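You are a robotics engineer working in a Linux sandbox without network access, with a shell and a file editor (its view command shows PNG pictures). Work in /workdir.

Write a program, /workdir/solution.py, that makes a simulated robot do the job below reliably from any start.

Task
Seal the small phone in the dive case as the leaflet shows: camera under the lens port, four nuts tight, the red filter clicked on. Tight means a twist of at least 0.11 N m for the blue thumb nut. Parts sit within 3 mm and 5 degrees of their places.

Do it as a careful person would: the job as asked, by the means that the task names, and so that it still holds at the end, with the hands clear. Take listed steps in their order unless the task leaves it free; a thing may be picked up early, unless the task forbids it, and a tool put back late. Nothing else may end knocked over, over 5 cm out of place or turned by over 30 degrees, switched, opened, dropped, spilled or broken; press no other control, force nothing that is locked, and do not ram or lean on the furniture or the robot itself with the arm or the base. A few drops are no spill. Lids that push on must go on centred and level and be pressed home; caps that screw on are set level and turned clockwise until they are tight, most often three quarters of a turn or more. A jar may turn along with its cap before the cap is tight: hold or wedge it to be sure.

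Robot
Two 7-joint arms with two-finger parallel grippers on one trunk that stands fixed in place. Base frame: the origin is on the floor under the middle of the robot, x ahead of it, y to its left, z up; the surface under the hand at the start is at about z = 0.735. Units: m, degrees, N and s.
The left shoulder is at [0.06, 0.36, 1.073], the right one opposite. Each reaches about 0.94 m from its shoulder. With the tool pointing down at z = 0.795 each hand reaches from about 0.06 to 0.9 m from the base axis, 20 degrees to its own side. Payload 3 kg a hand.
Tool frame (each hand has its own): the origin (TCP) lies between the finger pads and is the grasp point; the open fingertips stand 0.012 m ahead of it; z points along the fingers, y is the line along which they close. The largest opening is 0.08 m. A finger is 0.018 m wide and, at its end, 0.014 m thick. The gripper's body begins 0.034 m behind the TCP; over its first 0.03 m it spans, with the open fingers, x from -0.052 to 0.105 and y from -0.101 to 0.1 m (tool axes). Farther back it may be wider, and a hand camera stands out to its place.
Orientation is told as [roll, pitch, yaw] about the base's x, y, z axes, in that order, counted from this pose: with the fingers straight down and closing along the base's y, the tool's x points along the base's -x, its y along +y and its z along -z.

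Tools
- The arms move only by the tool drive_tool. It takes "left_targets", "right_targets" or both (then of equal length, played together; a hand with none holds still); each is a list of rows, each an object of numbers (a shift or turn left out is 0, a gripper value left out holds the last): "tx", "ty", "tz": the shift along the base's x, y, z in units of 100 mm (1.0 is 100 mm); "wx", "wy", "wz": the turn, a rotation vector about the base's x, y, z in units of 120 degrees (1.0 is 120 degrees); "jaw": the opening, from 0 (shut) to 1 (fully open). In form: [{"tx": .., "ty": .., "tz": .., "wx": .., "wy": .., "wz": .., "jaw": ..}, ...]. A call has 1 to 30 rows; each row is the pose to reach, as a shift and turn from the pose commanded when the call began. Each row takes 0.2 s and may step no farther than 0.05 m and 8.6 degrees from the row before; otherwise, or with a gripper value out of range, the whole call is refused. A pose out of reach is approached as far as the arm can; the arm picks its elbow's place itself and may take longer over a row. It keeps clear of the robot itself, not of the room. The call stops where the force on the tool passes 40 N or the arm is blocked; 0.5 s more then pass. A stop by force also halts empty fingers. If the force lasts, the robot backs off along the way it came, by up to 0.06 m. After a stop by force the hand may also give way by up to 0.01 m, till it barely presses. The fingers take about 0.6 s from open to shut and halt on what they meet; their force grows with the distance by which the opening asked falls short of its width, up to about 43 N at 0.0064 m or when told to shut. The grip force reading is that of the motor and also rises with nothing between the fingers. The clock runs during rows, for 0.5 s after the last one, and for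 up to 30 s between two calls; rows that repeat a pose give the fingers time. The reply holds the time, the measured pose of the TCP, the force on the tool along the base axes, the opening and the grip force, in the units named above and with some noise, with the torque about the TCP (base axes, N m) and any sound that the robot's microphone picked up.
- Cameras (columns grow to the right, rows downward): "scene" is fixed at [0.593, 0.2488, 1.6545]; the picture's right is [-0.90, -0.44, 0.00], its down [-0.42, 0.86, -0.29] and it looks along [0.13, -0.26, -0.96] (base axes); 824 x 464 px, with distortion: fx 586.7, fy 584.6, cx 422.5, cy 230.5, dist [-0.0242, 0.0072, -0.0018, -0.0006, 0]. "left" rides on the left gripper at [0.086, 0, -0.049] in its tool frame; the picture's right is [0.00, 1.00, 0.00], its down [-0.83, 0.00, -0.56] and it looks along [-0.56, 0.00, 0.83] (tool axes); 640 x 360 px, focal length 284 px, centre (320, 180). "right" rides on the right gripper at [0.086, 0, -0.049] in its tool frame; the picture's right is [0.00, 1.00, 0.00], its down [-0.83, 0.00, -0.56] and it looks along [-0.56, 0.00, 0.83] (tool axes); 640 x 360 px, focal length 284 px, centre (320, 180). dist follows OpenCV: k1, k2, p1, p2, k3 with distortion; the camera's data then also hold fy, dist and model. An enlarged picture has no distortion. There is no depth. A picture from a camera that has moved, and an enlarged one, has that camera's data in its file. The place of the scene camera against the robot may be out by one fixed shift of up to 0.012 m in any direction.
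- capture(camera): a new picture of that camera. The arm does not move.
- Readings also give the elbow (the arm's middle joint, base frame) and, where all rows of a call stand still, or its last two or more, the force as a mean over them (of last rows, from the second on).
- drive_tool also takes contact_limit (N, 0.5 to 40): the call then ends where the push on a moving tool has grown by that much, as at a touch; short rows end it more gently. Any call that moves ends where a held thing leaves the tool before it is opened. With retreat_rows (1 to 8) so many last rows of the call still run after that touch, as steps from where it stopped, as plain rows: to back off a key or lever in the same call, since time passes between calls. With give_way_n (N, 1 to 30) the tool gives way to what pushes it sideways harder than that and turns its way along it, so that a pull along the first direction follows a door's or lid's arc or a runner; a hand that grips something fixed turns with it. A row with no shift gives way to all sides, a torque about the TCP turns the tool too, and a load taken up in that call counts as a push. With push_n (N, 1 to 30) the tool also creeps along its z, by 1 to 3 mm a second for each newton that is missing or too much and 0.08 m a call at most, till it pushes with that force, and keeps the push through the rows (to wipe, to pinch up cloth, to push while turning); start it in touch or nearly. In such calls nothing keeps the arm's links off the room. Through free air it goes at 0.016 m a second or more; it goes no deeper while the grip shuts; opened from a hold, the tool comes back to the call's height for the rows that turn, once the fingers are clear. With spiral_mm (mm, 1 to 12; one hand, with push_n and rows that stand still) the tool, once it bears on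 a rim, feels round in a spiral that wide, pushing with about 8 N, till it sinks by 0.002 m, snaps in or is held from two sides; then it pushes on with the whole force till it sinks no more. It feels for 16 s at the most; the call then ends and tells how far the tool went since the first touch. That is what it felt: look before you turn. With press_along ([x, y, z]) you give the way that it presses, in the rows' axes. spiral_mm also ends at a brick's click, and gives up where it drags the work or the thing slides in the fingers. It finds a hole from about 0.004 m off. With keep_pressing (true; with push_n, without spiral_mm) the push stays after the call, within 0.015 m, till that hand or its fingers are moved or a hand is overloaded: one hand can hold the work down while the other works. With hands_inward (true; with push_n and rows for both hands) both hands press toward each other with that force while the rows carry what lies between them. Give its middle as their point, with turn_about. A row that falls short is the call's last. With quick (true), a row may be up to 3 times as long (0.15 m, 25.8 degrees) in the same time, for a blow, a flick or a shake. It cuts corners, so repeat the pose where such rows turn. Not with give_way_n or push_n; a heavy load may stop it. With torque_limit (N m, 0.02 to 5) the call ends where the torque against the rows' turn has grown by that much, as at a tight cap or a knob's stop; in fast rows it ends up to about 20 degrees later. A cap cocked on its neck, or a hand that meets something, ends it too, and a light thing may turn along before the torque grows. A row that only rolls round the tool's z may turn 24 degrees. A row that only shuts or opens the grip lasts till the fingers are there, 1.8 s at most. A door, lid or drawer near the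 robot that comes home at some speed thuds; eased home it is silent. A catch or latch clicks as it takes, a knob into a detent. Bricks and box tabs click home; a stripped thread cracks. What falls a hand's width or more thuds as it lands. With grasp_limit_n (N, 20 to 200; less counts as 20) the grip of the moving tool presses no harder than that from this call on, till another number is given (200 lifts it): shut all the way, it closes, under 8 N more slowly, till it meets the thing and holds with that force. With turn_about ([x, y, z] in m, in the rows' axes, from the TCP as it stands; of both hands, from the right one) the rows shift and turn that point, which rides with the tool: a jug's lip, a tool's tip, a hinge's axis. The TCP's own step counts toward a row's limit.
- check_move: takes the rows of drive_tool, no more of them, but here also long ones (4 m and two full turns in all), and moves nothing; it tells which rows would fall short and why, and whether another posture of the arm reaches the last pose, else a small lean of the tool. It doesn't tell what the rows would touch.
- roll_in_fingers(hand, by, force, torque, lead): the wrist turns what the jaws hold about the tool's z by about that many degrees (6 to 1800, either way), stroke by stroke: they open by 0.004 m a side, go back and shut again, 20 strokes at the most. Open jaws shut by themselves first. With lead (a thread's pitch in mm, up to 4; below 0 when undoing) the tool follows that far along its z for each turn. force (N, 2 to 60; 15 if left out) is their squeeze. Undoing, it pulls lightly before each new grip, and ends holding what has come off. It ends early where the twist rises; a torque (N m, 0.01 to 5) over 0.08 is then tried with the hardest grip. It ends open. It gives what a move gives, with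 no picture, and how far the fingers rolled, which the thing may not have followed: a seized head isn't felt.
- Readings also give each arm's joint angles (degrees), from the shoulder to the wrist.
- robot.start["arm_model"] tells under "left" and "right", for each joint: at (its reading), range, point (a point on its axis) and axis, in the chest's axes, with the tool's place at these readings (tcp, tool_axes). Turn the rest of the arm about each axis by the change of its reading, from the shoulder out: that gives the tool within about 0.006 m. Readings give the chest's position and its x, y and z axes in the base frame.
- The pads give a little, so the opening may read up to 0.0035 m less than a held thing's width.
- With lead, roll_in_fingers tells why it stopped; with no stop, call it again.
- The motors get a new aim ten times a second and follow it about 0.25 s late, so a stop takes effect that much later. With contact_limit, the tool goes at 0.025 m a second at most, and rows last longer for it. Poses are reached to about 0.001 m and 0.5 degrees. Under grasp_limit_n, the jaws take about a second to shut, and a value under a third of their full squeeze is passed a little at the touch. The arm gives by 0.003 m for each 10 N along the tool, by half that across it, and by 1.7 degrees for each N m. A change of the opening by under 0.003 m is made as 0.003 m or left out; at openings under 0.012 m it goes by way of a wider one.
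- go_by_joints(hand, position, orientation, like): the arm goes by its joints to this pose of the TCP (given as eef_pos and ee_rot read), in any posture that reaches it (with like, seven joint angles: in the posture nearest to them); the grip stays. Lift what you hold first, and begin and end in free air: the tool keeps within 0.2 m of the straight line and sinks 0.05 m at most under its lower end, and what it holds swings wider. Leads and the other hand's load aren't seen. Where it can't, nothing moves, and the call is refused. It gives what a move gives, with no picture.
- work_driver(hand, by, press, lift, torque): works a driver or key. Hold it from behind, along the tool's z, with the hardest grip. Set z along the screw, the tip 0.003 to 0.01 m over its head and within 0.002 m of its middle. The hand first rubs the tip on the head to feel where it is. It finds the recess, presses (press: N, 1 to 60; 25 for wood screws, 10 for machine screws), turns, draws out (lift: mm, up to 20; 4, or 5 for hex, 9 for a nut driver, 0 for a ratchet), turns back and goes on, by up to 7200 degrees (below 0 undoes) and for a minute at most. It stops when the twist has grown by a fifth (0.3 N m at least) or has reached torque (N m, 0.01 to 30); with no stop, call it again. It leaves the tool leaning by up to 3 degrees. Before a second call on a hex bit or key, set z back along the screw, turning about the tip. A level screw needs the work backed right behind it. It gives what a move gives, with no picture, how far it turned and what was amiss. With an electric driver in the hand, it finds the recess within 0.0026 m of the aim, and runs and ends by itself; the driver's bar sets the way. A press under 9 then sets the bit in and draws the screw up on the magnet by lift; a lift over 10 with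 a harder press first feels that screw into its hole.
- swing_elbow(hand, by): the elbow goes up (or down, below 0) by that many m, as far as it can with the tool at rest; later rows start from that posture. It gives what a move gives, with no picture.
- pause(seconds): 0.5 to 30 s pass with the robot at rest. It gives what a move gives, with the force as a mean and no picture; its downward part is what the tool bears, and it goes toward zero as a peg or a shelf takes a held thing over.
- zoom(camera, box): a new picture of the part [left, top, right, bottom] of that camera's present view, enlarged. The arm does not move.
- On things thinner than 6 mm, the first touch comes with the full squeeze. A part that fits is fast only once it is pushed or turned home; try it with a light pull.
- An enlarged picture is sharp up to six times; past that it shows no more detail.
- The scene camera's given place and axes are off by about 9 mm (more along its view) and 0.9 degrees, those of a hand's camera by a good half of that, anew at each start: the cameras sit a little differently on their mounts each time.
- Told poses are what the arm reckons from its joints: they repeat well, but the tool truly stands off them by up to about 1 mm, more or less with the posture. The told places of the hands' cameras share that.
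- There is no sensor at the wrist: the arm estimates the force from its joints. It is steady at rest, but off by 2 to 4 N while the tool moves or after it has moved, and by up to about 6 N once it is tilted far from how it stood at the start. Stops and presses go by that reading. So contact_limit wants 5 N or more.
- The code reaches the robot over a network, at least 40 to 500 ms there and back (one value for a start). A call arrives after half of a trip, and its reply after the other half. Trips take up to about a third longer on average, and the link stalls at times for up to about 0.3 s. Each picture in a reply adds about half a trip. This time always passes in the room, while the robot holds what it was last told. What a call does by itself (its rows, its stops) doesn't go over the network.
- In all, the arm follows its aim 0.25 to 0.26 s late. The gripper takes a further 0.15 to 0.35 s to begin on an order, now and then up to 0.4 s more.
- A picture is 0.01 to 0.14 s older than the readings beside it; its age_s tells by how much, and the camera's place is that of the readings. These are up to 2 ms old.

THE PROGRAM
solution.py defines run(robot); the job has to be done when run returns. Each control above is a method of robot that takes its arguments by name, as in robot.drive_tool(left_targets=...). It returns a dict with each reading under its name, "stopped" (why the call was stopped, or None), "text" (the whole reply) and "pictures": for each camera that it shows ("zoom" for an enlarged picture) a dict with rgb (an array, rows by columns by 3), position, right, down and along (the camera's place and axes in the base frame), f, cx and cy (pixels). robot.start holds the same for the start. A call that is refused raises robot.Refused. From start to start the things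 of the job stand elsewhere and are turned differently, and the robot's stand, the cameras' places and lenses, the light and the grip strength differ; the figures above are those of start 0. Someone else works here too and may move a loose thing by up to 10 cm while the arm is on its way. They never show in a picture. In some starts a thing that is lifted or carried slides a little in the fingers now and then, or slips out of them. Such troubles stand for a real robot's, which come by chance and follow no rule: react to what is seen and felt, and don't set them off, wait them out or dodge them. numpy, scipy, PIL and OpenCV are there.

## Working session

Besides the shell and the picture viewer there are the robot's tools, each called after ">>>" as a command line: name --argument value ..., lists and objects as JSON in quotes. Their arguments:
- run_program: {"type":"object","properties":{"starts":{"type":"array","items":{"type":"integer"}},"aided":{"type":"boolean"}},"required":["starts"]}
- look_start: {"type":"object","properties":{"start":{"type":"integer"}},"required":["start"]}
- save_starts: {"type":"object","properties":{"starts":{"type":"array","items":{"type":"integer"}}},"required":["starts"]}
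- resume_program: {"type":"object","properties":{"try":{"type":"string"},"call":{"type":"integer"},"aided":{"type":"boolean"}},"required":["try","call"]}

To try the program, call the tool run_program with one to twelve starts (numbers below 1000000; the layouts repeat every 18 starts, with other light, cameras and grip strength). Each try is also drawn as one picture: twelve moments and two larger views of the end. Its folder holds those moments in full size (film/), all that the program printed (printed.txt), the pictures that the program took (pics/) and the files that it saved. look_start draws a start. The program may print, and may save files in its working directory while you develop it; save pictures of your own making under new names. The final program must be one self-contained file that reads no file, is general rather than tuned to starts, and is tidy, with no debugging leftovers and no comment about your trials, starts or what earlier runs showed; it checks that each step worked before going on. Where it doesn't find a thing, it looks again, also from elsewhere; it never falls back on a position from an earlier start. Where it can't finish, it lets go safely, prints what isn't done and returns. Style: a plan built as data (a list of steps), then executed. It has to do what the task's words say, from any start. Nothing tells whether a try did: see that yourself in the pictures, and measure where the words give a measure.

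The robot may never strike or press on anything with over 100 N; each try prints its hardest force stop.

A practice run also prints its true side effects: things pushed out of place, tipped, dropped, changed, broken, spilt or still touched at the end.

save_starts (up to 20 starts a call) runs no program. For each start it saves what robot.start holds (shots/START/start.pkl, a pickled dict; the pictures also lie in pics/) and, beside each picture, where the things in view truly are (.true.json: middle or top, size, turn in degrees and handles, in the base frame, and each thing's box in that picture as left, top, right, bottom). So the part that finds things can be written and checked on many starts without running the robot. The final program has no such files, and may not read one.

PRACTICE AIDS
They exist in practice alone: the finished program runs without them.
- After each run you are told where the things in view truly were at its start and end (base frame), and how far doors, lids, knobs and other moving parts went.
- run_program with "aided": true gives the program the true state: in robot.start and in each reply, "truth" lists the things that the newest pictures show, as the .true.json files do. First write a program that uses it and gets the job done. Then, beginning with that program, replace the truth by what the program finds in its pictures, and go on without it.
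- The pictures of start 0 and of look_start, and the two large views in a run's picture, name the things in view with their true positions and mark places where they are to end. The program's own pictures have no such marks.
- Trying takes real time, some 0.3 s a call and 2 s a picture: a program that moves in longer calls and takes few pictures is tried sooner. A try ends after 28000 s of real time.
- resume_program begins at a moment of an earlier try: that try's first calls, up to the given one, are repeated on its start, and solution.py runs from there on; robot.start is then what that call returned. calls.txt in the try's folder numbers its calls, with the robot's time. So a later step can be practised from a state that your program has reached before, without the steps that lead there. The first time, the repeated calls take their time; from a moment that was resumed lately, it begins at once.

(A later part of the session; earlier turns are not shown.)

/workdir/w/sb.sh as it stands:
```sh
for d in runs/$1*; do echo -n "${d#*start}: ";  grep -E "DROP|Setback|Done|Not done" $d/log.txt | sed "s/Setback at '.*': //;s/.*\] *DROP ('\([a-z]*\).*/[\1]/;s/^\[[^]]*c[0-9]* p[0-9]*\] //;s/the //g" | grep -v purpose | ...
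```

```bash
cd /workdir; cat src/e_bench.py
```

```text
# ------------------------------------------------------------------------------------- bench

# Places in the board's frame. Things are set down on the board or on the table before it
# (x from, x to, half width, height). The leaflet stands behind the board and leans back.
SURFACES = [(-130, 130, 255, BOARD_HEIGHT), (-355, -142, 280, 0)]
LEAFLET_FOOT, LEAFLET_SLOPE = 150 * MM, 1.4
TALLEST = 45 * MM
LAYERS = np.arange(0, 31, 10) * MM
ROUGHLY = spread((4, 4, 4), (0.2, 0.2, 3))


class Thing:
    """A part. Once it is assembled, seated is its pose in the housing's frame."""

    def __init__(self, kind, T):
        self.kind, self.pose, self.seated = kind, T, None

    @property
    def body(self):
        return place(self.pose, self.kind.body)


class Bench:
    """What is known of the table, the board and the parts. misses are places where a part was sought in vain."""

    def __init__(self):
        self.table, self.board, self.case = 0.735, None, None
        self.loose, self.assembled, self.misses = [], {}, []

    @property
    def things(self):
        for thing in self.assembled.values():
            thing.pose = self.case.pose @ thing.seated
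        return [self.case, *self.assembled.values(), *self.loose]

    def sightings(self, shots, kind):
        """The poses at which the pictures show things of a kind round the board, the likeliest first.
        A thing lies at the height at which the lines of sight to it agree best."""
        z = self.table + BOARD_HEIGHT * MM + kind.patch.middle[2] - kind.body[:, 2].min()
        rays = [(shot.eye[:3, 3], T) for shot in shots for T in patches(shot, kind.patch, z)
                if (abs(place(inverse(self.board), T[:3, 3])[:2] / MM - [-110, 0]) < [290, 400]).all()]
        found = []
        while rays:
            points = np.array([[T[:3, 3] + (eye - T[:3, 3]) * height / (eye[2] - z) for eye, T in rays]
                               for height in LAYERS])
            gaps = np.linalg.norm(points[:, None] - points[:, :, None], axis=3) / MM
            agreement = 1 - gaps / (15 + kind.patch.width / 5)
            scores = np.maximum(agreement, 0).sum(2) - LAYERS[:, None] / 0.1
            layer, k = np.unravel_index(scores.argmax(), scores.shape)
            group = agreement[layer, k] > 0
            T = level(points[layer, group].mean(0), yaw_of(rays[k][1]))
            found.append(Option(3 * self.doubt(T) - group.sum(), T @ pose(-kind.patch.middle)))
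            rays = list(compress(rays, ~group))
        return [option.pose for option in cheapest(found)]

    def doubt(self, T):
        return sum(apart(T, miss) < 25 * MM for miss in self.misses)

    def spot_case(self, shots):
        """Keeps the housing's pose unless the pictures show its outline better elsewhere."""
        seen = self.sightings(shots, self.case.kind if self.case else CASE)[:4]
        if self.case is None:
            if not seen:
                raise Setback("the housing is not to be seen")
            self.case = Thing(CASE, seen[0])
        case, mark = self.case, self.case.kind.patch.middle
        guesses = [case.pose] + [level(place(T, mark), nearest_heading(yaw_of(T), yaw_of(case.pose))) @ pose(-mark)
                                 for T in seen]
        case.pose = max(guesses, key=lambda T: fit_edges(shots, CASE_RIM[:1], T, ROUGHLY, 8 * MM).quality
                        + 0.05 * (T is case.pose))

    def note(self, shots):
        """Notes where the pictures show the board and the parts. A part that they miss stays where it was."""
        board = find_board(shots, self.table)
        if board.quality > 0.22:
            self.board = levelled(board.pose, 5)
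        if self.board is None:
            raise Setback("the board is not to be seen")
        self.spot_case(shots)
        fixed = [thing for thing in self.things if thing.seated is not None]
        for kind in (PHONE, LID, NUT, FILTER):
            same = [thing for thing in fixed if thing.kind is kind]
            seen = [T for T in self.sightings(shots, kind) if all(apart(T, thing.pose) > 22 * MM for thing in same)]
            seen = seen if kind is NUT else seen[:1 - len(same)]
            if seen:
                self.loose = [thing for thing in self.loose if thing.kind is not kind]
                self.loose += [Thing(kind, T) for T in seen]

    def choose(self, kind, T):
        """The loose thing of a kind to take next: the one nearest to a pose."""
        things = [thing for thing in self.loose if thing.kind is kind]
        if not things:
            raise Setback(f"no loose {kind.name} is to be seen")
        return min(things, key=lambda thing: 0.2 * self.doubt(thing.pose) + apart(thing.pose, T))

    def support(self, points):
        """The height of the surface that lies under all of the points, or None."""
        x, y, _ = (place(inverse(self.board), points) / MM).T
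        return next((self.table + height * MM for near, far, half, height in SURFACES
                     if near < x.min() and x.max() < far and abs(y).max() < half), None)

    def lying(self, thing):
        """A thing's pose, set exactly level if it is nearly so, or if it is too low on a surface to be tilted."""
        if not thing.kind.round:
            return levelled(thing.pose, 2)
        surface = self.support(thing.body)
        flat = surface and abs(thing.pose[2, 3] + thing.kind.body[:, 2].min() - surface) < 2 * MM
        return levelled(thing.pose, 25 if flat else 200 / thing.kind.patch.width)

    def spots(self):
        return place(self.board, grid(range(-330, 100, 20), range(-240, 241, 30), [0]))

    def leaflet_height(self, points):
        return self.table + (place(inverse(self.board), points)[:, 0] - LEAFLET_FOOT) * LEAFLET_SLOPE

    def rise(self, points, margin=0.0):
        """By how much the points must be raised to pass over everything with a margin."""
        tops = self.table + TALLEST
        if self.board is not None:
            tops = np.maximum(self.leaflet_height(points), tops)
        return max(float((tops + margin - points[:, 2]).max()), 0.0)

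    def hazard(self, T, opening, ignore=None):
        """The cost of the open hand's nearness to things at a pose: infinite if it would touch one."""
        points = place(T, stack(HAND, *fingers(opening)))
        margin = np.r_[np.full(len(HAND), 2 * MM), np.zeros(2 * len(FINGER))]
        points[:, 2] -= margin
        gaps = np.array([points[:, 2].min() - self.table, distance_to([BOARD_SOLID], self.board, points)]
                        + [distance_to(thing.kind.solids, thing.pose, points)
                           for thing in self.things if thing is not ignore])
        overhang = max((self.leaflet_height(points) - points[:, 2])[:len(HAND)].max(), 0)
        return np.inf if gaps.min() < 0.7 * MM else float(2 * np.exp(-gaps / (3 * MM)).sum() + overhang / (10 * MM))

    def room(self, thing, T):
        """The distance from a thing at a pose to the nearest other thing."""
        return min(min(distance_to(other.kind.solids, other.pose, place(T, thing.kind.body) + UP * 3 * MM),
                       distance_to(thing.kind.solids, T, other.body))
                   for other in self.things if other is not thing)
```

```bash
cd /workdir; cat src/f_job.py
```

```text
# --------------------------------------------------------------------------------------- job

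ATTEMPTS = 8
PROOF_TORQUE = 0.14
LOOKOUTS = [((0.55, 0.28, 1.08), 0), ((0.60, 0.05, 1.05), -5), ((0.42, 0.10, 1.08), 20), ((0.42, 0.20, 1.20), 8)]
# The housing is best worked on crosswise before the robot, so that each hand has one end of it.
WORKPLACE = level([0.46, 0, 0], -90)
# Other things are put down, or pushed by a SHOVE at a time, toward the MIDDLE of both hands' reach.
MIDDLE, SHOVE = (0.56, 0), 30 * MM
# A view is the wrist's twist, the hand's pitch, the camera's distance as a share of the usual one,
# and how many millimetres aside it looks.
TWO_VIEWS = [(-45, -10, 1.05, 0), (45, 0, 1.0, 0)]
SIX_VIEWS = [(90, 10, 1.0, -45), (45, -20, 0.85, -40), (0, 15, 0.8, 60), (0, -15, 1.1, 60),
             (-45, 20, 0.9, -45), (-90, 0, 1.0, -30)]
SIGHT = turn([0, -29 * DEG, 0]) @ UP
PITCHES = np.arange(-180, 180, 7.5)
ANYWHERE = spread((20, 20, 20), (15, 15, 15))
LEVEL = spread((4, 4, 1), (0.15, 0.15, 2))
AS_IT_LAY = spread((3, 3, 0.03), (0.05, 0.05, 2))
IN_THE_FINGERS = spread((1.5, 0.5, 1.5), (0.3, 3, 0.5))
MOUNT = spread((5, 5, 5), (0.6, 0.6, 0.6))
Grasp = namedtuple("Grasp", "cost arm pose above way width opening final")
Shove = namedtuple("Shove", "cost pose way")


class Job:
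    """The steps of the job and the skills that they are made of."""

    def __init__(self, robot):
        link = Link(robot)
        self.arms = [Arm(link, "left"), Arm(link, "right")]
        self.bench = Bench()
        self.attempt, self.random, self.case_brought = 0, np.random.default_rng(0), False

    def vary(self, scale):
        """A change to make a repeated attempt differ from the first."""
        return self.random.uniform(-1, 1, np.shape(scale)) * scale * min(self.attempt, 1)

    # Moving

    def nearer_arm(self, thing):
        return min(self.arms, key=lambda arm: dist(arm.shoulder, thing.pose[:3, 3]))

    def cross(self, arm, goal, gap=None):
        """Rises clear of the things on the table, passes over them and comes down at a pose. A glide
        sags and swings, so the way is divided into as many legs as it takes to keep clear."""
        clearance = (7 if arm.load else 15) * MM

        def raised(T, spare=10 * MM):
            return shifted(T, UP * self.bench.rise(arm.extent(T), clearance + spare))

        if dist(raised(arm.aim), arm.aim) > MM:
            arm.move(raised(arm.aim))
        if gap is not None and abs(gap - arm.gap) > MM:
            arm.jaws(gap)
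        end = raised(goal)
        for legs in range(1, 8):
            postures = arm.stops(end, legs, lambda T: raised(T, legs * 5 * MM))
            path = arm.sweep(postures)
            strays = path[:, :3, 3] - np.linspace(arm.aim[:3, 3], end[:3, 3], len(path))
            if (strays[:, 2].min() > -0.04 and abs(strays).max() < 0.14
                    and not self.bench.rise(stack(*map(arm.extent, path)), clearance)):
                break
        for T, angles in zip([*map(arm.forward, postures[1:-1]), end], postures[1:]):
            arm.glide(T, angles)
        if dist(end, goal) > 0:
            arm.move(goal)

    def make_way(self, arm):
        for other in self.arms:
            if other is not arm and dist(other.aim, other.home) > 0.03:
                self.cross(other, other.home)

    def travel(self, arm, goal, gap=None):
        self.make_way(arm)
        self.cross(arm, goal, gap)

    # Looking

    def survey(self):
        shots = []
        for arm, ((x, y, z), pitch) in product(self.arms, LOOKOUTS):
            where = np.array([x, y * arm.sign, z]) + self.vary([0.05, 0.05, 0.04])
            self.travel(arm, tool(where, self.vary(20)) @ pitched(pitch), 15 * MM)
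            shots.append(arm.look())
        self.bench.note(shots)

    def viewpoint(self, arm, thing, twist, pitch, share, aside):
        """A tool pose from which the camera sees a thing, leaning toward the shoulder as far as it must."""
        target = thing.body.mean(0)
        distance = share * (0.14 + 0.36 * np.ptp(thing.kind.body[:, 0]))
        yaw = arm.easy_yaw(thing.pose) + twist * arm.sign + self.vary(20)
        axis = unit(np.cross(UP, arm.shoulder - target))
        options = []
        for lean, back in product(range(0, 61, 6), (1, 1.25, 1.6, 2)):
            T = tool(target, yaw, axis * lean * DEG) @ pitched(pitch + self.vary(4))
            T = T @ pose([0, aside * MM, 0] - CAMERA[:3, 3] - back * distance * SIGHT)
            options.append(Option(2 * arm.strain(T) + lean / 20 + 4 * (back - 1), T))
        for option in islice(cheapest(options, lambda o: self.bench.rise(arm.extent(o.pose)) / (5 * MM)), 6):
            if arm.can_reach(option.pose):
                return option.pose
        return None

    def look(self, arm, thing, margin):
        """A picture of a thing, in which what may stand before it is masked."""
        shot = arm.look(thing.body, margin)
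        for other in self.bench.things:
            on_top = thing is self.bench.case and other.seated is not None and other.kind is not PHONE
            if on_top or other is arm.load and other is not thing:
                for shape in other.kind.opaque:
                    shot.hide(place(other.pose, shape))
        return shot

    def pictures(self, arm, views, *things):
        """For each thing its pictures from several views, which are aimed at the first."""
        self.make_way(arm)
        shots = []
        for view in views:
            goal = self.viewpoint(arm, things[0], *view)
            if goal is not None:
                self.cross(arm, goal)
                shots.append([self.look(arm, thing, (30 if self.attempt else 20) * MM) for thing in things])
        if len(shots) < 2:
            raise Setback(f"the {arm.side} camera cannot get to see the {things[0].kind.name}")
        return list(zip(*shots))

    def accept(self, thing, fit):
        if fit.quality < 0.38:
            self.bench.misses.append(thing.pose)
            raise Setback(f"the {thing.kind.name} is not seen where it should be")
        thing.pose = fit.pose

    def locate(self, thing, arm):
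        """Finds a thing exactly. A round one looks alike from both sides, and keeps its top where it was."""
        top = thing.pose[:3, 2]
        shots, = self.pictures(arm, TWO_VIEWS, thing)
        self.accept(thing, find_part(shots, thing.kind, thing.pose, ANYWHERE))
        thing.pose = self.bench.lying(thing)
        if thing.kind.round and thing.pose[:3, 2] @ top < 0:
            thing.pose = thing.pose @ pitched(180)

    def glance(self, thing, arm, spreads):
        """Corrects a thing's pose by a picture from where the hand stands."""
        shot = self.look(arm, thing, 8 * MM)
        self.accept(thing, fit_edges([shot], thing.kind.edges, thing.pose, spreads, 5 * MM))

    def measure(self, thing, arm):
        """A part's pose in the housing's frame."""
        case = self.bench.case
        if thing.seated is not None:
            thing.pose = case.pose @ thing.seated
        close, wide = self.pictures(arm, TWO_VIEWS, thing, case)
        self.accept(case, fit_edges(wide, CASE_RIM, case.pose, LEVEL, 8 * MM))
        self.accept(thing, find_part(close, thing.kind, thing.pose, ANYWHERE))
        case.pose = levelled(case.pose, 2)
        return inverse(case.pose) @ thing.pose

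    def feel_height(self, arm):
        """The height at which the empty housing stands, felt on its floor with the closed fingertips."""
        case, above = self.bench.case, 20 * MM
        start = tool(case.pose[:3, 3] + UP * (FLOOR * MM + TIP + above), arm.easy_yaw(case.pose))
        self.travel(arm, start, 0)
        error = arm.feel(-UP * (above + 10 * MM), 7) - 10 * MM
        arm.move(start)
        if abs(error) > 8 * MM:
            raise Setback("the housing's floor is not felt where it should be")
        return case.pose[2, 3] + error

    def calibrate(self, by_touch):
        """Finds how each camera sits on its mount, and the table's height, from views round the housing."""
        case = self.bench.case
        for arm in sorted(self.arms, key=lambda arm: -arm.sign * case.pose[1, 3]):
            shots, = self.pictures(arm, SIX_VIEWS, case)
            fit = find_part(shots, case.kind, case.pose, np.r_[ANYWHERE, MOUNT])
            self.accept(case, fit)
            if by_touch:
                case.pose[2, 3] = self.feel_height(arm)
                fit = fit_edges(shots, case.kind.edges, case.pose, np.r_[AS_IT_LAY, MOUNT], 8 * MM)
                self.accept(case, fit)
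            case.pose, arm.mount = levelled(case.pose, 2), fit.mount
            surface = self.bench.support(case.pose[None, :3, 3])
            if surface and tilt_of(case.pose) < 0.1:
                self.bench.table += 0.6 * (case.pose[2, 3] - surface)

    # Handling

    def grasps(self, thing, seat):
        """The ways to grasp a thing. Those that cannot take it straight to its seat cost more."""
        kind = thing.kind
        for arm, grip, pitch in product(self.arms, kind.grips, PITCHES):
            T = thing.pose @ grip.frame @ pitched(pitch)
            if T[2, 2] > -0.3:
                continue
            onward = 0.0 if seat is None else arm.strain(self.seat_pose(seat) @ grip.frame)
            if kind.round:
                onward = arm.strain(tool(self.seat_pose(seat)[:3, 3], arm.easy_yaw(self.seat_pose(seat))))
            final = grip.final and pitch == 0 and onward < np.inf
            cost = (grip.cost + 0.5 * (arm is not self.nearer_arm(thing)) + tilt_of(T) / 60 + self.vary(0.7)
                    + (onward if final else 5 + abs(pitch) / 90 + abs(pitch - np.clip(pitch, -22.5, 45)) / 15))
            down = UP if final else unit(T[2, :3] * [-1, 0, -1])
            for rank, bite in enumerate(kind.bites):
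                G = T @ pose(-down * (TIP * down[2] + 9 * MM * abs(down[0]) - bite * MM))
                strain, above = arm.strain(G), G @ pose(-down * 35 * MM)
                for play, risk in ((12, 0.0), (7, 1.0), (3.5, 2.5)):
                    yield Grasp(cost + strain + 0.9 * rank + risk, arm, G, above, G[:3, :3] @ down,
                                grip.width, grip.width + play * MM, final)

    def choose_grasp(self, thing, seat):
        """The best grasp that is clear of other things and within reach, or None."""
        refused = []
        for grasp in cheapest(list(self.grasps(thing, seat)), lambda g: self.bench.hazard(g.pose, g.opening)):
            if not any(g.arm is grasp.arm and dist(g.pose, grasp.pose) < 0.1 for g in refused):
                self.make_way(grasp.arm)
                if grasp.arm.can_reach(grasp.above) and grasp.arm.can_reach(grasp.pose):
                    return grasp
                refused.append(grasp)
            if len(refused) > 100:
                break
        return None

    def shoves(self, arm, thing, toward):
        """The poses from which the closed fingers can push a thing, each with the way that they go."""
        bench, body, middle = self.bench, thing.body, thing.body.mean(0)
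        for heading, bite in product(yaw_of(thing.pose) + np.arange(0, 360, 30 if thing.kind.round else 90), (4, 2)):
            way = level(yaw=heading)[:3, 0]
            along = (body - middle) @ way
            start = tool(middle + way * (along.min() - 14 * MM), nearest_heading(heading, arm.easy_yaw(thing.pose)))
            start[2, 3] = body[along < along.min() + 6 * MM, 2].max() + TIP - bite * MM
            hazard = bench.hazard(start, 0) + bench.hazard(shifted(start, way * SHOVE), 0, thing)
            crowding = 2 * np.exp(-max(bench.room(thing, shifted(thing.pose, way * SHOVE)), 0) / (15 * MM))
            detour = angle(way[:2], toward[:2] - middle[:2]) / 45
            yield Shove(arm.strain(start) + hazard + crowding + detour - bite / 2 + self.vary(1.0), start, way)

    def shove(self, thing, seat):
        """Pushes a thing a little way: into its seat if it lies askew there, else into the open."""
        arm = self.nearer_arm(thing)
        askew = seat is PHONE_SEAT and apart(thing.pose, self.seat_pose(seat)) < 35 * MM
        self.make_way(arm)
        for shove in cheapest(list(self.shoves(arm, thing, self.seat_pose(seat)[:2, 3] if askew else MIDDLE))):
            if arm.can_reach(shove.pose):
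                self.cross(arm, shifted(shove.pose, UP * 20 * MM), 0)
                if arm.feel(-UP * 20 * MM, 8) < 2 * MM:
                    arm.feel(shove.way * SHOVE, 8)
                    arm.move(shifted(arm.aim, -shove.way * 3 * MM))
                return

    def pick_up(self, thing, seat=None):
        """Finds a thing exactly, grasps it and lifts it; gives the grasp."""
        self.locate(thing, self.nearer_arm(thing))
        if any(apart(thing.pose, other.pose) < 9 * MM and other.kind is thing.kind
               for other in self.bench.assembled.values()):
            self.bench.misses.append(thing.pose)
            raise Setback(f"that {thing.kind.name} is already in place")
        grasp = self.choose_grasp(thing, seat)
        if grasp is None:
            self.shove(thing, seat)
            raise Setback(f"no hand could grasp the {thing.kind.name} as it lay")
        arm, held = grasp.arm, inverse(grasp.pose) @ thing.pose
        self.cross(arm, grasp.above, grasp.opening)
        self.glance(thing, arm, AS_IT_LAY if thing.kind.round else LEVEL)
        goal = (shifted(grasp.pose, thing.pose[:3, 3] - place(grasp.pose, held[:3, 3])) if thing.kind.round
                else thing.pose @ inverse(held))
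        arm.settle(shifted(goal, -grasp.way * 16 * MM))
        if arm.feel(grasp.way * 16 * MM, 8) > 2 * MM:
            raise Setback(f"the fingers met something on the way to the {thing.kind.name}")
        held[:3, 3] += place(inverse(arm.tcp), goal[:3, 3]) * [1, 0, 1]
        arm.jaws(0)
        if arm.gap < 5 * MM or grasp.final and not -4.5 * MM < arm.gap - grasp.width < 2 * MM:
            arm.jaws(grasp.opening)
            raise Setback(f"the fingers did not close squarely on the {thing.kind.name}")
        arm.load, arm.held = thing, pose(held[:3, 3], TOOL_DOWN) if grasp.final and thing.kind.round else held
        arm.move(shifted(arm.aim, -grasp.way * 20 * MM), step=6 * MM)
        return grasp

    def places(self, arm):
        """The tool poses at which the load would stand on a surface, as upright as the hand allows."""
        thing, bench = arm.load, self.bench
        lowest = {pitch: arm.extent(tool() @ pitched(pitch))[:, 2] for pitch in PITCHES}
        pitch = min((pitch for pitch, z in lowest.items() if z[:len(HAND)].min() > z[len(HAND):].min() + 3 * MM),
                    key=lambda pitch: angle((tool() @ pitched(pitch) @ arm.held)[:3, 2], UP) + abs(pitch) / 20)
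        for spot, yaw in product(bench.spots(), range(0, 360, 30)):
            T = tool(spot, yaw) @ pitched(pitch)
            T = shifted(T, (spot - place(T, arm.held[:3, 3])) * [1, 1, 0])
            surface = bench.support(place(T @ arm.held, thing.kind.body * (2 if thing.kind.round else 1)))
            if surface:
                T[2, 3] = surface - lowest[pitch].min()
                yield Option(arm.strain(T) + self.awkwardness(thing, T @ arm.held) + self.vary(0.3), T)

    def awkwardness(self, thing, T):
        """The cost of a thing's place. Phone and lid can be taken best if they lie lengthwise."""
        if thing is self.bench.case:
            return apart(T, WORKPLACE) / 0.1 + abs(wrap(yaw_of(T) - yaw_of(WORKPLACE))) / 15
        return dist(T[:2, 3], MIDDLE) / 0.1 + (0 if thing.kind.round else 4 * abs(T[1, 0]))

    def put_down(self, arm):
        thing = arm.load
        opening = min(arm.gap + 12 * MM, WIDEST)

        def crowding(option):
            room = self.bench.room(thing, option.pose @ arm.held)
            if room < 10 * MM:
                return np.inf
            hazard = self.bench.hazard(shifted(option.pose, UP * 2 * MM), opening, thing)
            return 3 * np.exp(-room / (15 * MM)) + hazard

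        self.make_way(arm)
        goal = next((option.pose for option in islice(cheapest(list(self.places(arm)), crowding), 40)
                     if arm.can_reach(option.pose)), None)
        if goal is None:
            raise Setback(f"there is no place to put the {thing.kind.name} down")
        self.cross(arm, shifted(goal, UP * 20 * MM))
        arm.feel(-UP * 24 * MM, 7)
        self.release(arm, opening)
        thing.pose = goal @ arm.held

    def release(self, arm, opening):
        arm.load = None
        arm.jaws(opening)
        arm.move(shifted(arm.aim, UP * 25 * MM), step=6 * MM)

    def let_go(self):
        """Opens the hands that carry nothing, puts down what the others hold and draws them back."""
        for arm in self.arms:
            if not arm.load and arm.gap < 26 * MM:
                arm.jaws(28 * MM)
        for arm in sorted(self.arms, key=lambda arm: arm.load is not None):
            try:
                if arm.load:
                    self.put_down(arm)
            except Setback:
                if arm.load:
                    arm.feel(-UP * (arm.extent(arm.aim)[:, 2].min() - self.bench.table + 4 * MM), 7)
                    self.release(arm, min(arm.gap + 6 * MM, WIDEST))
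            self.cross(arm, arm.home)

    def recover(self):
        self.let_go()
        self.survey()
        if self.case_brought:
            self.bring_case()

    # Assembling

    def bring_case(self):
        """Finds the housing and, while it is empty, sees to it that it stands level at the workplace."""
        case = self.bench.case
        self.locate(case, self.nearer_arm(case))
        if not self.bench.assembled and (tilt_of(case.pose) > 0.1 or self.awkwardness(case, case.pose) > 1.5):
            self.put_down(self.pick_up(case).arm)
            self.locate(case, self.nearer_arm(case))
            if tilt_of(case.pose) > 0.1:
                raise Setback("the housing does not stand level")
        self.case_brought = True

    def seat_pose(self, seat):
        """Where a part belongs. The filter belongs on the lid's port, wherever the lid sits."""
        offset = self.bench.assembled["lid"].seated[:3, 3] * [1, 1, 0] if seat is FILTER_SEAT else 0
        return self.bench.case.pose @ pose(np.array(seat.place) * MM + offset)

    def fetch(self, thing, seat):
        """Gets a part into a final grip, laying it down better first if need be; gives the arm."""
        for _ in range(6):
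            grasp = self.pick_up(thing, seat)
            if grasp.final:
                return grasp.arm
            self.put_down(grasp.arm)
        raise Setback(f"the {seat.kind.name} does not come to lie where it can be taken well")

    def set_in(self, thing, seat):
        """Carries a part to its seat and lowers it in; gives the arm that did so."""
        bench, arm = self.bench, self.fetch(thing, seat)

        def goal(yaw, height=0.0):
            return self.seat_pose(seat) @ level(UP * height * MM, yaw) @ inverse(arm.held)

        yaw = min(range(0, 360, 15) if seat.kind.round else [0],
                  key=lambda yaw: arm.strain(goal(yaw)) + bench.hazard(goal(yaw), seat.opening * MM, thing)
                  + dist(place(goal(yaw), CAMERA[:3, 3]), bench.case.pose[:3, 3]) / -0.1)
        self.travel(arm, goal(yaw, seat.hover))
        self.glance(thing, arm, IN_THE_FINGERS)
        arm.held = inverse(arm.tcp) @ thing.pose
        self.glance(bench.case, arm, LEVEL)
        if tilt_of(goal(yaw)) > 8:
            raise Setback(f"the {thing.kind.name} has turned in the fingers")
        arm.settle(goal(yaw, seat.depth + 4))
        arm.feel(-UP * (seat.depth + 6) * MM, 7)
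        for search in ({}, {"spiral_mm": 3}):
            if (arm.tcp - goal(yaw))[2, 3] > 2 * MM:
                arm.press(8, **search)
        if (arm.tcp - goal(yaw))[2, 3] > 0.7 * seat.depth * MM:
            raise Setback(f"the {thing.kind.name} does not go in")
        self.release(arm, seat.opening * MM)
        thing.pose = self.seat_pose(seat)
        return arm

    def insert(self, seat):
        """Sees to it that a part sits in its seat. One that comes to lie there upside down is turned over."""
        bench = self.bench
        if bench.case.kind is CASE:
            bench.case.kind = FILLED_CASE
        thing = bench.choose(seat.kind, self.seat_pose(seat))
        arm = self.nearer_arm(thing)
        for _ in range(4):
            if apart(thing.pose, self.seat_pose(seat)) < 35 * MM:
                seated = self.measure(thing, arm)
                x, y, z = seated[:3, 3] / MM - [*seat.place[:2], seat.inverted]
                if np.hypot(x, y) < 6 and abs(z) < 2 and tilt_of(seated) < 15:
                    thing.pose = level(thing.pose[:3, 3]) @ pitched(180)
                elif self.sits(seated, seat):
                    bench.loose.remove(thing)
                    thing.seated, bench.assembled[seat.name] = seated, thing
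                    if seat is LID_SEAT:
                        bench.case.kind = CLOSED_CASE
                    return
            arm = self.set_in(thing, seat)
        raise Setback(f"the {thing.kind.name} does not sit in its place")

    def sits(self, seated, seat):
        x, y, z = seated[:3, 3] / MM - seat.place
        return (np.hypot(x, y) < 2.5 and z < 1.5
                and (tilt_of(seated) < 20 if seat.kind.round else tilt_of(seated) < 5 and abs(yaw_of(seated)) < 3))

    def nut_grip(self, seat, yaw):
        """The tool pose at which the fingers straddle a nut on its stud."""
        x, y, _ = np.array(seat.place) * MM
        z = max(self.bench.assembled[seat.name].seated[2, 3], NUT_DOWN * MM) + TIP - 2.5 * MM
        return tool(place(self.bench.case.pose, [x, y, z]), yaw)

    def aim_at_nut(self, arm, seat, yaw):
        """Goes above a nut on its stud; gives the exact pose to grip it."""
        self.travel(arm, shifted(self.nut_grip(seat, yaw), UP * seat.hover * MM), seat.opening * MM)
        self.glance(self.bench.case, arm, LEVEL)
        return self.nut_grip(seat, yaw)

    def straddle(self, arm, goal):
        arm.settle(shifted(goal, UP * 14 * MM))
        if arm.feel(-UP * 14 * MM, 8) > 2 * MM:
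            raise Setback("the fingers met something on the way to a nut")

    def screw_down(self, seat):
        """Spins a nut down its stud, with a grip too light to turn the housing along."""
        nut = self.bench.assembled[seat.name]
        arm = self.nearer_arm(nut)
        for _ in range(7):
            self.straddle(arm, self.aim_at_nut(arm, seat, arm.easy_yaw(nut.pose) + 70))
            rolled, met = arm.roll(760, 10, 0.08, THREAD)
            nut.seated = shifted(nut.seated, -UP * rolled / 360 * THREAD * MM)
            if met or nut.seated[2, 3] < NUT_DOWN * MM:
                nut.seated = self.measure(nut, arm)
                if met and nut.seated[2, 3] < (NUT_DOWN + 0.8) * MM:
                    return
        raise Setback("the nut does not go down")

    def cage(self, arm, goal):
        """A pose in which the hand leans back from a nut's grip and keeps the nut between its fingers."""
        poses = [shifted(backed(backed(goal, -TIP) @ level(yaw=yaw) @ pitched(-26), TIP), UP * 3 * MM)
                 for yaw in (0, 10, -10, 20, -20, 30, -30)]
        return max(poses, key=lambda T: min(arm.slack(T), 8))

    def tighten(self, *seats):
        """Tightens two opposite nuts, one with each hand. Meanwhile the other hand leans out of the
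        way and cages the other nut between its fingers, so that the housing cannot turn along."""
        seats = sorted(seats, key=lambda seat: -self.seat_pose(seat)[1, 3])
        yaws = bearing((self.seat_pose(seats[0]) - self.seat_pose(seats[1]))[:, 3]) + self.vary([15, 15]) + [180, 0]
        goals = [self.aim_at_nut(*entry) for entry in zip(self.arms, seats, yaws)]
        cages = [self.cage(*entry) for entry in zip(self.arms, goals)]
        for arm, cage in zip(self.arms[::-1], cages[::-1]):
            self.cross(arm, shifted(cage, UP * 25 * MM))
            self.straddle(arm, cage)
        for arm, other, goal, cage in zip(self.arms, self.arms[::-1], goals, cages):
            other.jaws(21 * MM)
            arm.move(goal, step=4 * MM, gap=28 * MM)
            self.twist(arm, goal)
            arm.move(goal, cage, step=4 * MM, gap=28 * MM)
        self.let_go()

    def twist(self, arm, goal):
        """Turns a nut until it has stood the proof torque three times running. Between the proofs
        it gets a firm stroke, with a grip that slips before the thread can come to harm."""
        start, proofs = goal @ level(yaw=-22), 0
        for _ in range(14):
            arm.settle(start)
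            proofs = proofs + 1 if arm.roll(45, 60, PROOF_TORQUE, THREAD)[1] else 0
            if proofs == 3:
                return
            arm.settle(start)
            arm.jaws(0, grasp_limit_n=26)
            arm.move(arm.aim @ level(yaw=45))
            arm.jaws(26 * MM)
        raise Setback("the nut does not get tight")

    def click(self, seat):
        """Presses on the filter with the closed fingertips until it clicks."""
        thing = self.bench.assembled[seat.name]
        arm = self.nearer_arm(thing)
        top = thing.seated[:3, 3] + UP * (thing.kind.body[:, 2].max() + TIP)
        self.travel(arm, tool(place(self.bench.case.pose, top + UP * seat.hover * MM), arm.easy_yaw(thing.pose)), 0)
        self.glance(self.bench.case, arm, LEVEL)
        arm.settle(tool(place(self.bench.case.pose, top + UP * 6 * MM), arm.easy_yaw(thing.pose)))
        arm.feel(-UP * 10 * MM, 7)
        clicked = any(arm.press(force) for force in (15, 20, 25, 30))
        arm.move(shifted(arm.aim, UP * 25 * MM), step=6 * MM)
        thing.seated = self.measure(thing, arm)
        if not self.sits(thing.seated, seat) or not clicked and thing.seated[2, 3] > (FILTER_DOWN + 0.6) * MM:
            raise Setback("the filter does not click on")


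Step = namedtuple("Step", "task action arguments")
PLAN = [
    Step("find the housing", Job.survey, ()),
    Step("calibrate the cameras", Job.calibrate, [False]),
    Step("find the parts", Job.survey, ()),
    Step("bring the housing within reach of both hands", Job.bring_case, ()),
    Step("calibrate the cameras at the place of work", Job.calibrate, [True]),
    Step("lay the phone in, camera at the port's end", Job.insert, [PHONE_SEAT]),
    Step("put the lid on, port over the camera", Job.insert, [LID_SEAT]),
    *[step for seat in NUT_SEATS for step in (Step(f"set {seat.name} on its stud", Job.insert, [seat]),
                                              Step(f"screw {seat.name} down", Job.screw_down, [seat]))],
    Step("tighten nuts 1 and 2", Job.tighten, NUT_SEATS[:2]),
    Step("tighten nuts 3 and 4", Job.tighten, NUT_SEATS[2:]),
    Step("set the filter on the port", Job.insert, [FILTER_SEAT]),
    Step("click the filter on", Job.click, [FILTER_SEAT]),
    Step("draw the hands back", Job.let_go, ()),
]


def carry_out(job, step):
    """Does a step, looking over the table anew after each setback; tells whether it worked."""
    for job.attempt in range(ATTEMPTS):
        try:
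            if job.attempt:
                job.recover()
            step.action(job, *step.arguments)
            return True
        except Setback as setback:
            print(f"Setback at '{step.task}': {setback}")
    return False


def run(robot):
    job = Job(robot)
    for k, step in enumerate(PLAN):
        if not carry_out(job, step):
            try:
                job.let_go()
            except Setback as setback:
                print(f"The hands are not clear: {setback}")
            print("Not done: " + "; ".join(step.task for step in PLAN[k:]))
            return
    print("Done: the phone is sealed in, four nuts are tight and the filter is clicked on.")
```

```bash
cd /workdir; ls runs | tail -20; sh w/sb.sh 039; cat w/x6.py; cat w/t9.py; cat w/build.py
```

```text
036_start56
037_start45
038_start0
038_start11
038_start12
038_start14
038_start2
038_start3
038_start5
038_start6
038_start7
038_start9
039_start0
039_start11
039_start12
039_start2
039_start3
039_start5
039_start7
039_start9
0: [phone];[lid];3 [nut];[filter];2 filter is not seen where it should be;Done: phone is sealed in, four nuts are ;
11: phone is not seen where it should be;[phone];[lid];3 [nut];[filter];fingers met something on way to filter;Done: phone is sealed in, four nuts are ;
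12: [phone];[lid];2 [nut];fingers did not close squarely on nut;[nut];fingers met something on way to nut;fingers did not close squarely on nut;[filter];Done: phone is sealed in, four nuts are ;
2: [phone];[lid];[nut];2 go_by_joints was refused: it found no wa;2 [nut];[filter];Done: phone is sealed in, four nuts are ;
3: [phone];lid slipped out of fingers;[lid];3 [nut];[filter];Done: phone is sealed in, four nuts are ;
5: [phone];[lid];nut slipped out of fingers;2 [nut];[filter];Done: phone is sealed in, four nuts are ;
7: [phone];7 no hand could grasp phone as it lay;Not done: lay phone in, camera at port's;
9: [phone];[lid];[nut];2 housing is not seen where it should be;nut slipped out of fingers;5 housing is not seen where it should be;Not done: set nut 2 on its stud; screw n;
_dropped=set()
@hook(Job,'travel')
def _(old,self,arm,goal,gap=None):
    key=(arm.load.kind.name,len(self.bench.assembled)) if arm.load else None
    if key and key not in _dropped and key[1] in (0,1,2,4,5,6):
        _dropped.add(key); rng=np.random.default_rng(int(abs(goal[0,3])*1e7)+key[1])
        back=unit((arm.aim-goal)[:3,3]*[1,1,0])*rng.uniform(0,0.13)
        old(self,arm,shifted(goal,back+UP*0.008)); P('  DROP',key,(back*1e3).round())
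        t=arm.load; arm.load=None; arm.jaws(min(arm.gap+0.012,0.08)); t.pose=arm.tcp@arm.held
        raise Setback('dropped on purpose')
    old(self,arm,goal,gap)
PLAN=[s for s in PLAN if not s.task.startswith('tighten')]
_p0=print
def print(*a):
    (P if 'Setback' in a[0] else _p0)(*a)
exec(open('/workdir/w/t8.py').read().split("if __name__")[0])
KINDS={k.name:k for k in (CASE,PHONE,LID,NUT,FILTER)}
def tile(ims,n,w,name='v'):
    h=max(int(x.shape[0]*w/x.shape[1]) for x in ims); b=[]
    for x in ims:
        y=cv2.resize(x,(w,int(x.shape[0]*w/x.shape[1])),interpolation=cv2.INTER_AREA); z=np.zeros((h,w,3),np.uint8); z[:y.shape[0]]=y; b.append(z)
    while len(b)%n: b.append(np.zeros_like(b[0]))
    cv2.imwrite(f'/workdir/w/{name}.png',np.vstack([np.hstack(b[i:i+n]) for i in range(0,len(b),n)]))
def rec(run,c,name=None):
    return [r for r in fits(run) if r[1]==c and (name is None or r[0]==name)]
def view(run,r,fit=None):
    sh=shots(run,r); fit=Fit(*(fit or r[4]))
    edges=KINDS[r[3][0]].edges if r[0]=='find_part' else [Edge(*e) for e in r[3][0]]
    ims=[]
    for s in sh:
        s.eye=nudged(s.told,fit.mount); ims.append(draw(None,s,fit.pose,edges))
    return ims
"""build.py [final] [stop=K] [resume=RUN:K] [extra=file]"""
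import sys,glob,base64,re
s=''.join(open(f).read() for f in sorted(glob.glob('/workdir/src/*.py')))
o=dict(a.split('=') if '=' in a else (a,1) for a in sys.argv[1:])
if 'final' not in o:
    s+=open('/workdir/w/log.py').read()
    import pickle; s+=f"MODEL={pickle.load(open('/workdir/shots/0/start.pkl','rb'))['arm_model']!r}\n"
    if 'stop' in o: s+=f"STOP={o['stop']}\n"
    if 'resume' in o:
        r,k=o['resume'].split(':'); d=glob.glob(f'/workdir/runs/{r}*')[0]
        s+=f"RESUME=({k},{base64.b64encode(open(f'{d}/state{k}.pkl','rb').read())!r})\n"
        print(d,[l for l in open(d+'/log.txt') if f'== {k} ' in l])
    if 'extra' in o: s+=open(o['extra']).read()
open('/workdir/solution.py','w').write(s)
compile(s,'solution.py','exec')
```

```bash
cd /workdir; ls runs/039_start7 runs/039_start7/pics | head -30; cat runs/039_start7/log.txt | cut -c1-220 | grep -v "^ *call" | head -150
```

```text
runs/039_start7:
calls.txt
film
film.png
fits.pkl
log.txt
pics
printed.txt
solution.py
state0.pkl
state1.pkl
state2.pkl
state3.pkl
state4.pkl
state5.pkl

runs/039_start7/pics:
000_left.json
000_left.png
000_right.json
000_right.png
000_scene.json
000_scene.png
004_left.json
004_left.png
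007_left.json
007_left.png
009_left.json
009_left.png
011_left.json
[    0.0 c0 p0] == 0 find the housing  (real 0 s, table 735.0)
[   21.4 c20 p8]   board q 0.82
[   21.4 c20 p8]   board [637.7 -11.5 735. ] yaw -2.3 tilt 0.0 | housing [655. -12.]; phone [677. 141.]; lid [ 690. -182.]; nut [778.  10.]; nut [526.  69.]; nut [509.  31.]; nut [522. 232.]; filter [517. 161.]
[   21.4 c20 p8] == 1 calibrate the cameras  (real 14 s, table 735.0)
[   37.4 c38 p14]   fit housing q 0.93 [657.6 -10.1 740.6] yaw -2.5 tilt 0.1 | d [ 2.8  1.5 -0.4] [ 1.02  0.85 -2.   -0.2  -0.35  0.05]
[   56.8 c57 p20]   fit housing q 0.92 [656.7 -10.5 741.1] yaw -2.6 tilt 0.1 | d [-0.9 -0.4  0.5] [ 2.86  1.55  4.78 -0.23 -0.13  0.09]
[   56.8 c57 p20] == 2 find the parts  (real 37 s, table 735.0)
[   75.4 c74 p28]   board q 0.96
[   75.4 c74 p28]   board [641.3  -9.8 735. ] yaw -2.5 tilt 0.0 | housing [657. -11.]; phone [681. 142.]; lid [ 699. -186.]; nut [781.  10.]; nut [532.  72.]; nut [512.  32.]; nut [526. 232.]; filter [524. 164.]
[   75.4 c74 p28] == 3 bring the housing within reach of both hands  (real 50 s, table 735.0)
[   84.2 c80 p30]   fit housing q 0.94 [657.3 -10.2 740.6] yaw -2.5 tilt 0.3 | d [ 0.6  0.3 -0.5] 
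[   91.1 c86 p32]   fit housing q 0.92 [657.5 -10.2 740.5] yaw -2.5 tilt 0.3 | d [ 0.2 -0.  -0.1] 
[   96.2 c92 p33]   fit housing q 0.94 [657.7 -10.1 740.5] yaw -2.6 tilt 0.2 | d [0.2 0.1 0.1] 
[  100.6 c94 p33]    feel right 16.0 short 0.0 F [-0.2 -0.5  1.1] gap 0.0332
[  103.6 c96 p33]   grasp housing right cost 5.0 final False lean 0 yaw 87 stretch 0.554 open 33 gap 20.6 grip 25.9 held [  0.3 -72.5  22.2] 0
[  114.3 c101 p33]    feel right 24.0 short 5.0 F [-1.1 -1.2 -0.2] gap 0.0206
[  117.9 c103 p33]   put housing [411.6   0.2 735. ] yaw -90.0 tilt 0.0 lean 0
[  128.8 c111 p35]   fit housing q 0.83 [411.1   0.6 735.1] yaw -89.7 tilt 0.1 | d [-0.5  0.3  0.2] 
[  128.8 c111 p35] == 4 calibrate the cameras at the place of work  (real 79 s, table 735.0)
[  144.2 c129 p41]   fit housing q 0.82 [410.9   0.6 734.9] yaw -89.8 tilt 0.1 | d [-0.2  0.  -0.3] [ 2.71  1.12  4.95 -0.26 -0.11  0.19]
[  155.1 c133 p41]    feel left 30.0 short 10.0 F [ 0.1 -0.5  2.8] gap 0.0
[  156.3 c134 p41]   felt left 734.9
[  156.3 c134 p41]   fit housing q 0.82 [410.9   0.6 734.9] yaw -89.8 tilt 0.1 | d [-0. -0. -0.] [ 2.71  1.16  4.92 -0.26 -0.11  0.19]
[  174.9 c154 p47]   fit housing q 0.86 [411.9   1.  734.5] yaw -89.6 tilt 0.2 | d [ 1.   0.4 -0.4] [ 1.66  0.72 -2.37 -0.3  -0.49 -0.03]
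[  185.4 c158 p47]    feel right 30.0 short 10.8 F [-1.4  0.5 -0.6] gap 0.0
[  186.6 c159 p47]   felt right 735.3
[  186.6 c159 p47]   fit housing q 0.86 [411.9   1.  735.2] yaw -89.6 tilt 0.3 | d [-0.  -0.  -0.1] [ 1.46  1.06 -2.83 -0.3  -0.44 -0.03]
[  186.6 c159 p47] == 5 lay the phone in, camera at the port's end  (real 112 s, table 735.1)
[  197.5 c167 p49]   fit phone q 1.00 [680.2 141.5 740.7] yaw -178.7 tilt 0.2 | d [-0.5 -0.2 -0.2] 
[  205.5 c173 p50]   fit phone q 1.00 [680.9 141.7 741.4] yaw -178.7 tilt 0.2 | d [0.7 0.2 0.7] 
[  209.8 c175 p50]    feel left 16.0 short 0.0 F [-0.7 -0.7  2.1] gap 0.0676
[  213.4 c177 p50]   grasp phone left cost 0.7 final True lean 0 yaw -179 stretch 0.581 open 68 gap 55.6 grip 26.3 held [-0.4  0.  13.5] 0
[  219.4 c180 p50]   DROP ('phone', 0) [47. 25. -0.]
[  220.8 c181 p50] Setback at 'lay the phone in, camera at the port's end': dropped on purpose
[  245.2 c204 p58]   board q 0.96
[  245.2 c204 p58]   board [641.8  -9.9 735.1] yaw -2.4 tilt 0.0 | housing [412.   1.]; phone [479.  31.]; lid [ 699. -186.]; nut [526. 232.]; nut [533.  72.]; nut [512.  32.]; nut [781.  11.]; filter [524. 164.]
[  254.9 c211 p60]   fit housing q 0.61 [411.1   0.7 735.2] yaw -89.8 tilt 0.2 | d [-0.8 -0.3  0. ] 
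[  261.3 c217 p62]   fit phone q 1.00 [473.5  30.8 745.8] yaw -95.0 tilt 20.3 | d [-5.1  0.2  4.7] 
[  270.3 c222 p62]    feel left 20.0 short 0.0 F [1.2 0.6 2. ] gap 0.0
[  275.8 c224 p62]    feel left 30.0 short 0.0 F [-1.3  0.2  0.8] gap 0.0
[  276.8 c225 p62] Setback at 'lay the phone in, camera at the port's end': no hand could grasp the phone as it lay
[  302.7 c249 p70]   board q 0.89
[  302.7 c249 p70]   board [641.4  -9.7 735.1] yaw -2.6 tilt 0.0 | housing [411.   1.]; phone [484.  30.]; lid [ 699. -185.]; nut [519.  32.]; nut [533.  72.]; nut [526. 233.]; nut [781.  10.]; filter [524. 164.]
[  311.6 c256 p72]   fit housing q 0.52 [411.1   0.8 735. ] yaw -89.7 tilt 0.0 | d [ 0.   0.1 -0.2] 
[  317.9 c262 p74]   fit phone q 1.00 [479.6  29.3 744.3] yaw -92.2 tilt 18.9 | d [-4.5 -0.6  3.2] 
[  326.8 c267 p74]    feel left 20.0 short 0.0 F [-0.6 -0.4  1.8] gap 0.0
[  329.2 c268 p74]    feel left 30.0 short 21.9 F [-1.  -0.9  1.9] gap 0.0
[  330.2 c269 p74] Setback at 'lay the phone in, camera at the port's end': no hand could grasp the phone as it lay
[  359.0 c293 p82]   board q 0.91
[  359.0 c293 p82]   board [642.4 -10.4 735.1] yaw -2.7 tilt 0.0 | housing [411.   1.]; phone [486.  29.]; lid [ 700. -186.]; nut [528. 232.]; nut [534.  72.]; nut [520.  31.]; nut [782.  11.]; filter [526. 164.]
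[  369.0 c300 p84]   fit housing q 0.59 [411.1   0.7 735. ] yaw -89.8 tilt 0.1 | d [-0.  -0.1 -0. ] 
[  376.9 c306 p86]   fit phone q 0.98 [481.5  29.3 744.1] yaw -92.5 tilt 18.2 | d [-4.6  0.7  3.1] 
[  385.7 c311 p86]    feel left 20.0 short 0.0 F [-1.4 -0.4  1.8] gap 0.0
[  388.1 c312 p86]    feel left 30.0 short 22.3 F [-0.8 -0.2 -0.1] gap 0.0
[  389.1 c313 p86] Setback at 'lay the phone in, camera at the port's end': no hand could grasp the phone as it lay
[  416.8 c337 p94]   board q 0.91
[  416.8 c337 p94]   board [643.9 -10.2 735.1] yaw -2.8 tilt 0.0 | housing [411.   1.]; phone [487.  30.]; lid [ 701. -186.]; nut [529. 233.]; nut [536.  72.]; nut [782.  10.]; nut [521.  32.]; filter [527. 164.]
[  427.3 c344 p96]   fit housing q 0.64 [412.6   0.7 734.6] yaw -89.7 tilt 3.1 | d [ 1.6 -0.  -0.4] 
[  435.1 c350 p98]   fit housing q 0.76 [410.8   0.5 734.6] yaw -89.8 tilt 0.3 | d [-1.8 -0.2 -0. ] 
[  442.2 c356 p99]   fit housing q 0.71 [411.6   0.8 735.4] yaw -89.8 tilt 0.3 | d [0.8 0.3 0.8] 
[  446.6 c358 p99]    feel left 16.0 short 0.0 F [-1.3  0.4  2.1] gap 0.033
[  449.8 c360 p99]   grasp housing left cost 4.7 final False lean 8 yaw -180 stretch 0.468 open 33 gap 20.6 grip 26.5 held [ -3.3 -72.5  23.3] 8
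[  458.7 c365 p99]    feel left 24.0 short 4.0 F [-2.3 -1.8  3. ] gap 0.0206
[  461.7 c367 p99]   put housing [355.7  33.9 735.1] yaw -90.0 tilt 0.0 lean 8
[  469.2 c374 p101]   fit housing q 0.97 [355.1  33.8 734.8] yaw -89.7 tilt 0.3 | d [-0.6 -0.1 -0.3] 
[  477.1 c380 p103]   fit phone q 1.00 [482.8  28.9 734.7] yaw -92.9 tilt 0.4 | d [-3.9 -0.9 -6.4] 
[  485.9 c385 p103]    feel left 20.0 short 0.0 F [-1.1 -1.9 -0.1] gap 0.0
[  489.0 c386 p103]    feel left 30.0 short 17.1 F [0.5 0.  1.2] gap 0.0
[  490.0 c387 p103] Setback at 'lay the phone in, camera at the port's end': no hand could grasp the phone as it lay
[  519.9 c411 p111]   board q 0.89
[  519.9 c411 p111]   board [651.2 -11.3 735.1] yaw -3.2 tilt 0.0 | housing [355.  34.]; phone [489.  29.]; lid [ 706. -188.]; nut [537. 232.]; nut [543.  72.]; nut [793.  10.]; nut [528.  31.]; filter [535. 163.]
[  530.1 c418 p113]   fit housing q 0.96 [355.3  33.6 734.7] yaw -89.7 tilt 0.3 | d [ 0.2 -0.2 -0.1] 
[  536.8 c424 p115]   fit phone q 1.00 [490.7  28.9 734.6] yaw -93.3 tilt 0.2 | d [ 1.4  0.4 -6.5] 
[  545.6 c429 p115]    feel left 20.0 short 0.0 F [-1.5 -0.7  2. ] gap 0.0
[  549.2 c430 p115]    feel left 30.0 short 12.3 F [-0.7 -0.8  0.2] gap 0.0
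[  550.2 c431 p115] Setback at 'lay the phone in, camera at the port's end': no hand could grasp the phone as it lay
[  577.9 c455 p123]   board q 0.88
[  577.9 c455 p123]   board [664.7 -13.9 735.1] yaw -3.9 tilt 0.0 | housing [355.  34.]; phone [503.  28.]; lid [ 715. -191.]; nut [552. 231.]; nut [557.  71.]; nut [542.  31.]; nut [806.   8.]; filter [549. 163.]
[  588.2 c462 p125]   fit housing q 0.73 [355.3  33.6 734.8] yaw -89.7 tilt 0.2 | d [-0.  -0.   0.2] 
[  594.4 c468 p127]   fit phone q 1.00 [504.1  29.  734.4] yaw -94.2 tilt 0.4 | d [ 1.   0.6 -6.6] 
[  603.8 c473 p127]    feel left 20.0 short 0.0 F [-1.  -1.   0.1] gap 0.0
[  608.4 c474 p127]    feel left 30.0 short 0.0 F [-0.7 -0.4  1.4] gap 0.0
[  609.4 c475 p127] Setback at 'lay the phone in, camera at the port's end': no hand could grasp the phone as it lay
[  637.5 c499 p135]   board q 0.89
[  637.5 c499 p135]   board [664.8 -14.  735.1] yaw -3.8 tilt 0.0 | housing [355.  34.]; phone [501.   4.]; lid [ 716. -191.]; nut [557.  71.]; nut [553. 231.]; nut [806.   8.]; nut [542.  30.]; filter [549. 163.]
[  647.1 c506 p137]   fit housing q 0.73 [355.4  33.7 734.7] yaw -89.8 tilt 0.2 | d [ 0.   0.1 -0.2] 
[  655.1 c512 p139]   fit phone q 1.00 [501.9   4.4 734.9] yaw -94.1 tilt 0.3 | d [ 0.7  0.1 -6.2] 
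[  663.5 c517 p139]    feel left 20.0 short 0.0 F [ 0.1 -1.1  2.2] gap 0.0
[  666.1 c518 p139]    feel left 30.0 short 20.6 F [-1.4  0.1  1. ] gap 0.0
[  667.1 c519 p139] Setback at 'lay the phone in, camera at the port's end': no hand could grasp the phone as it lay
[  674.7 c524 p139] Not done: lay the phone in, camera at the port's end; put the lid on, port over the camera; set nut 1 on its stud; screw nut 1 down; set nut 2 on its stud; screw nut 2 down; set nut 3 on its stud; scr
[  674.7 c524 p139] end real 342 s
```

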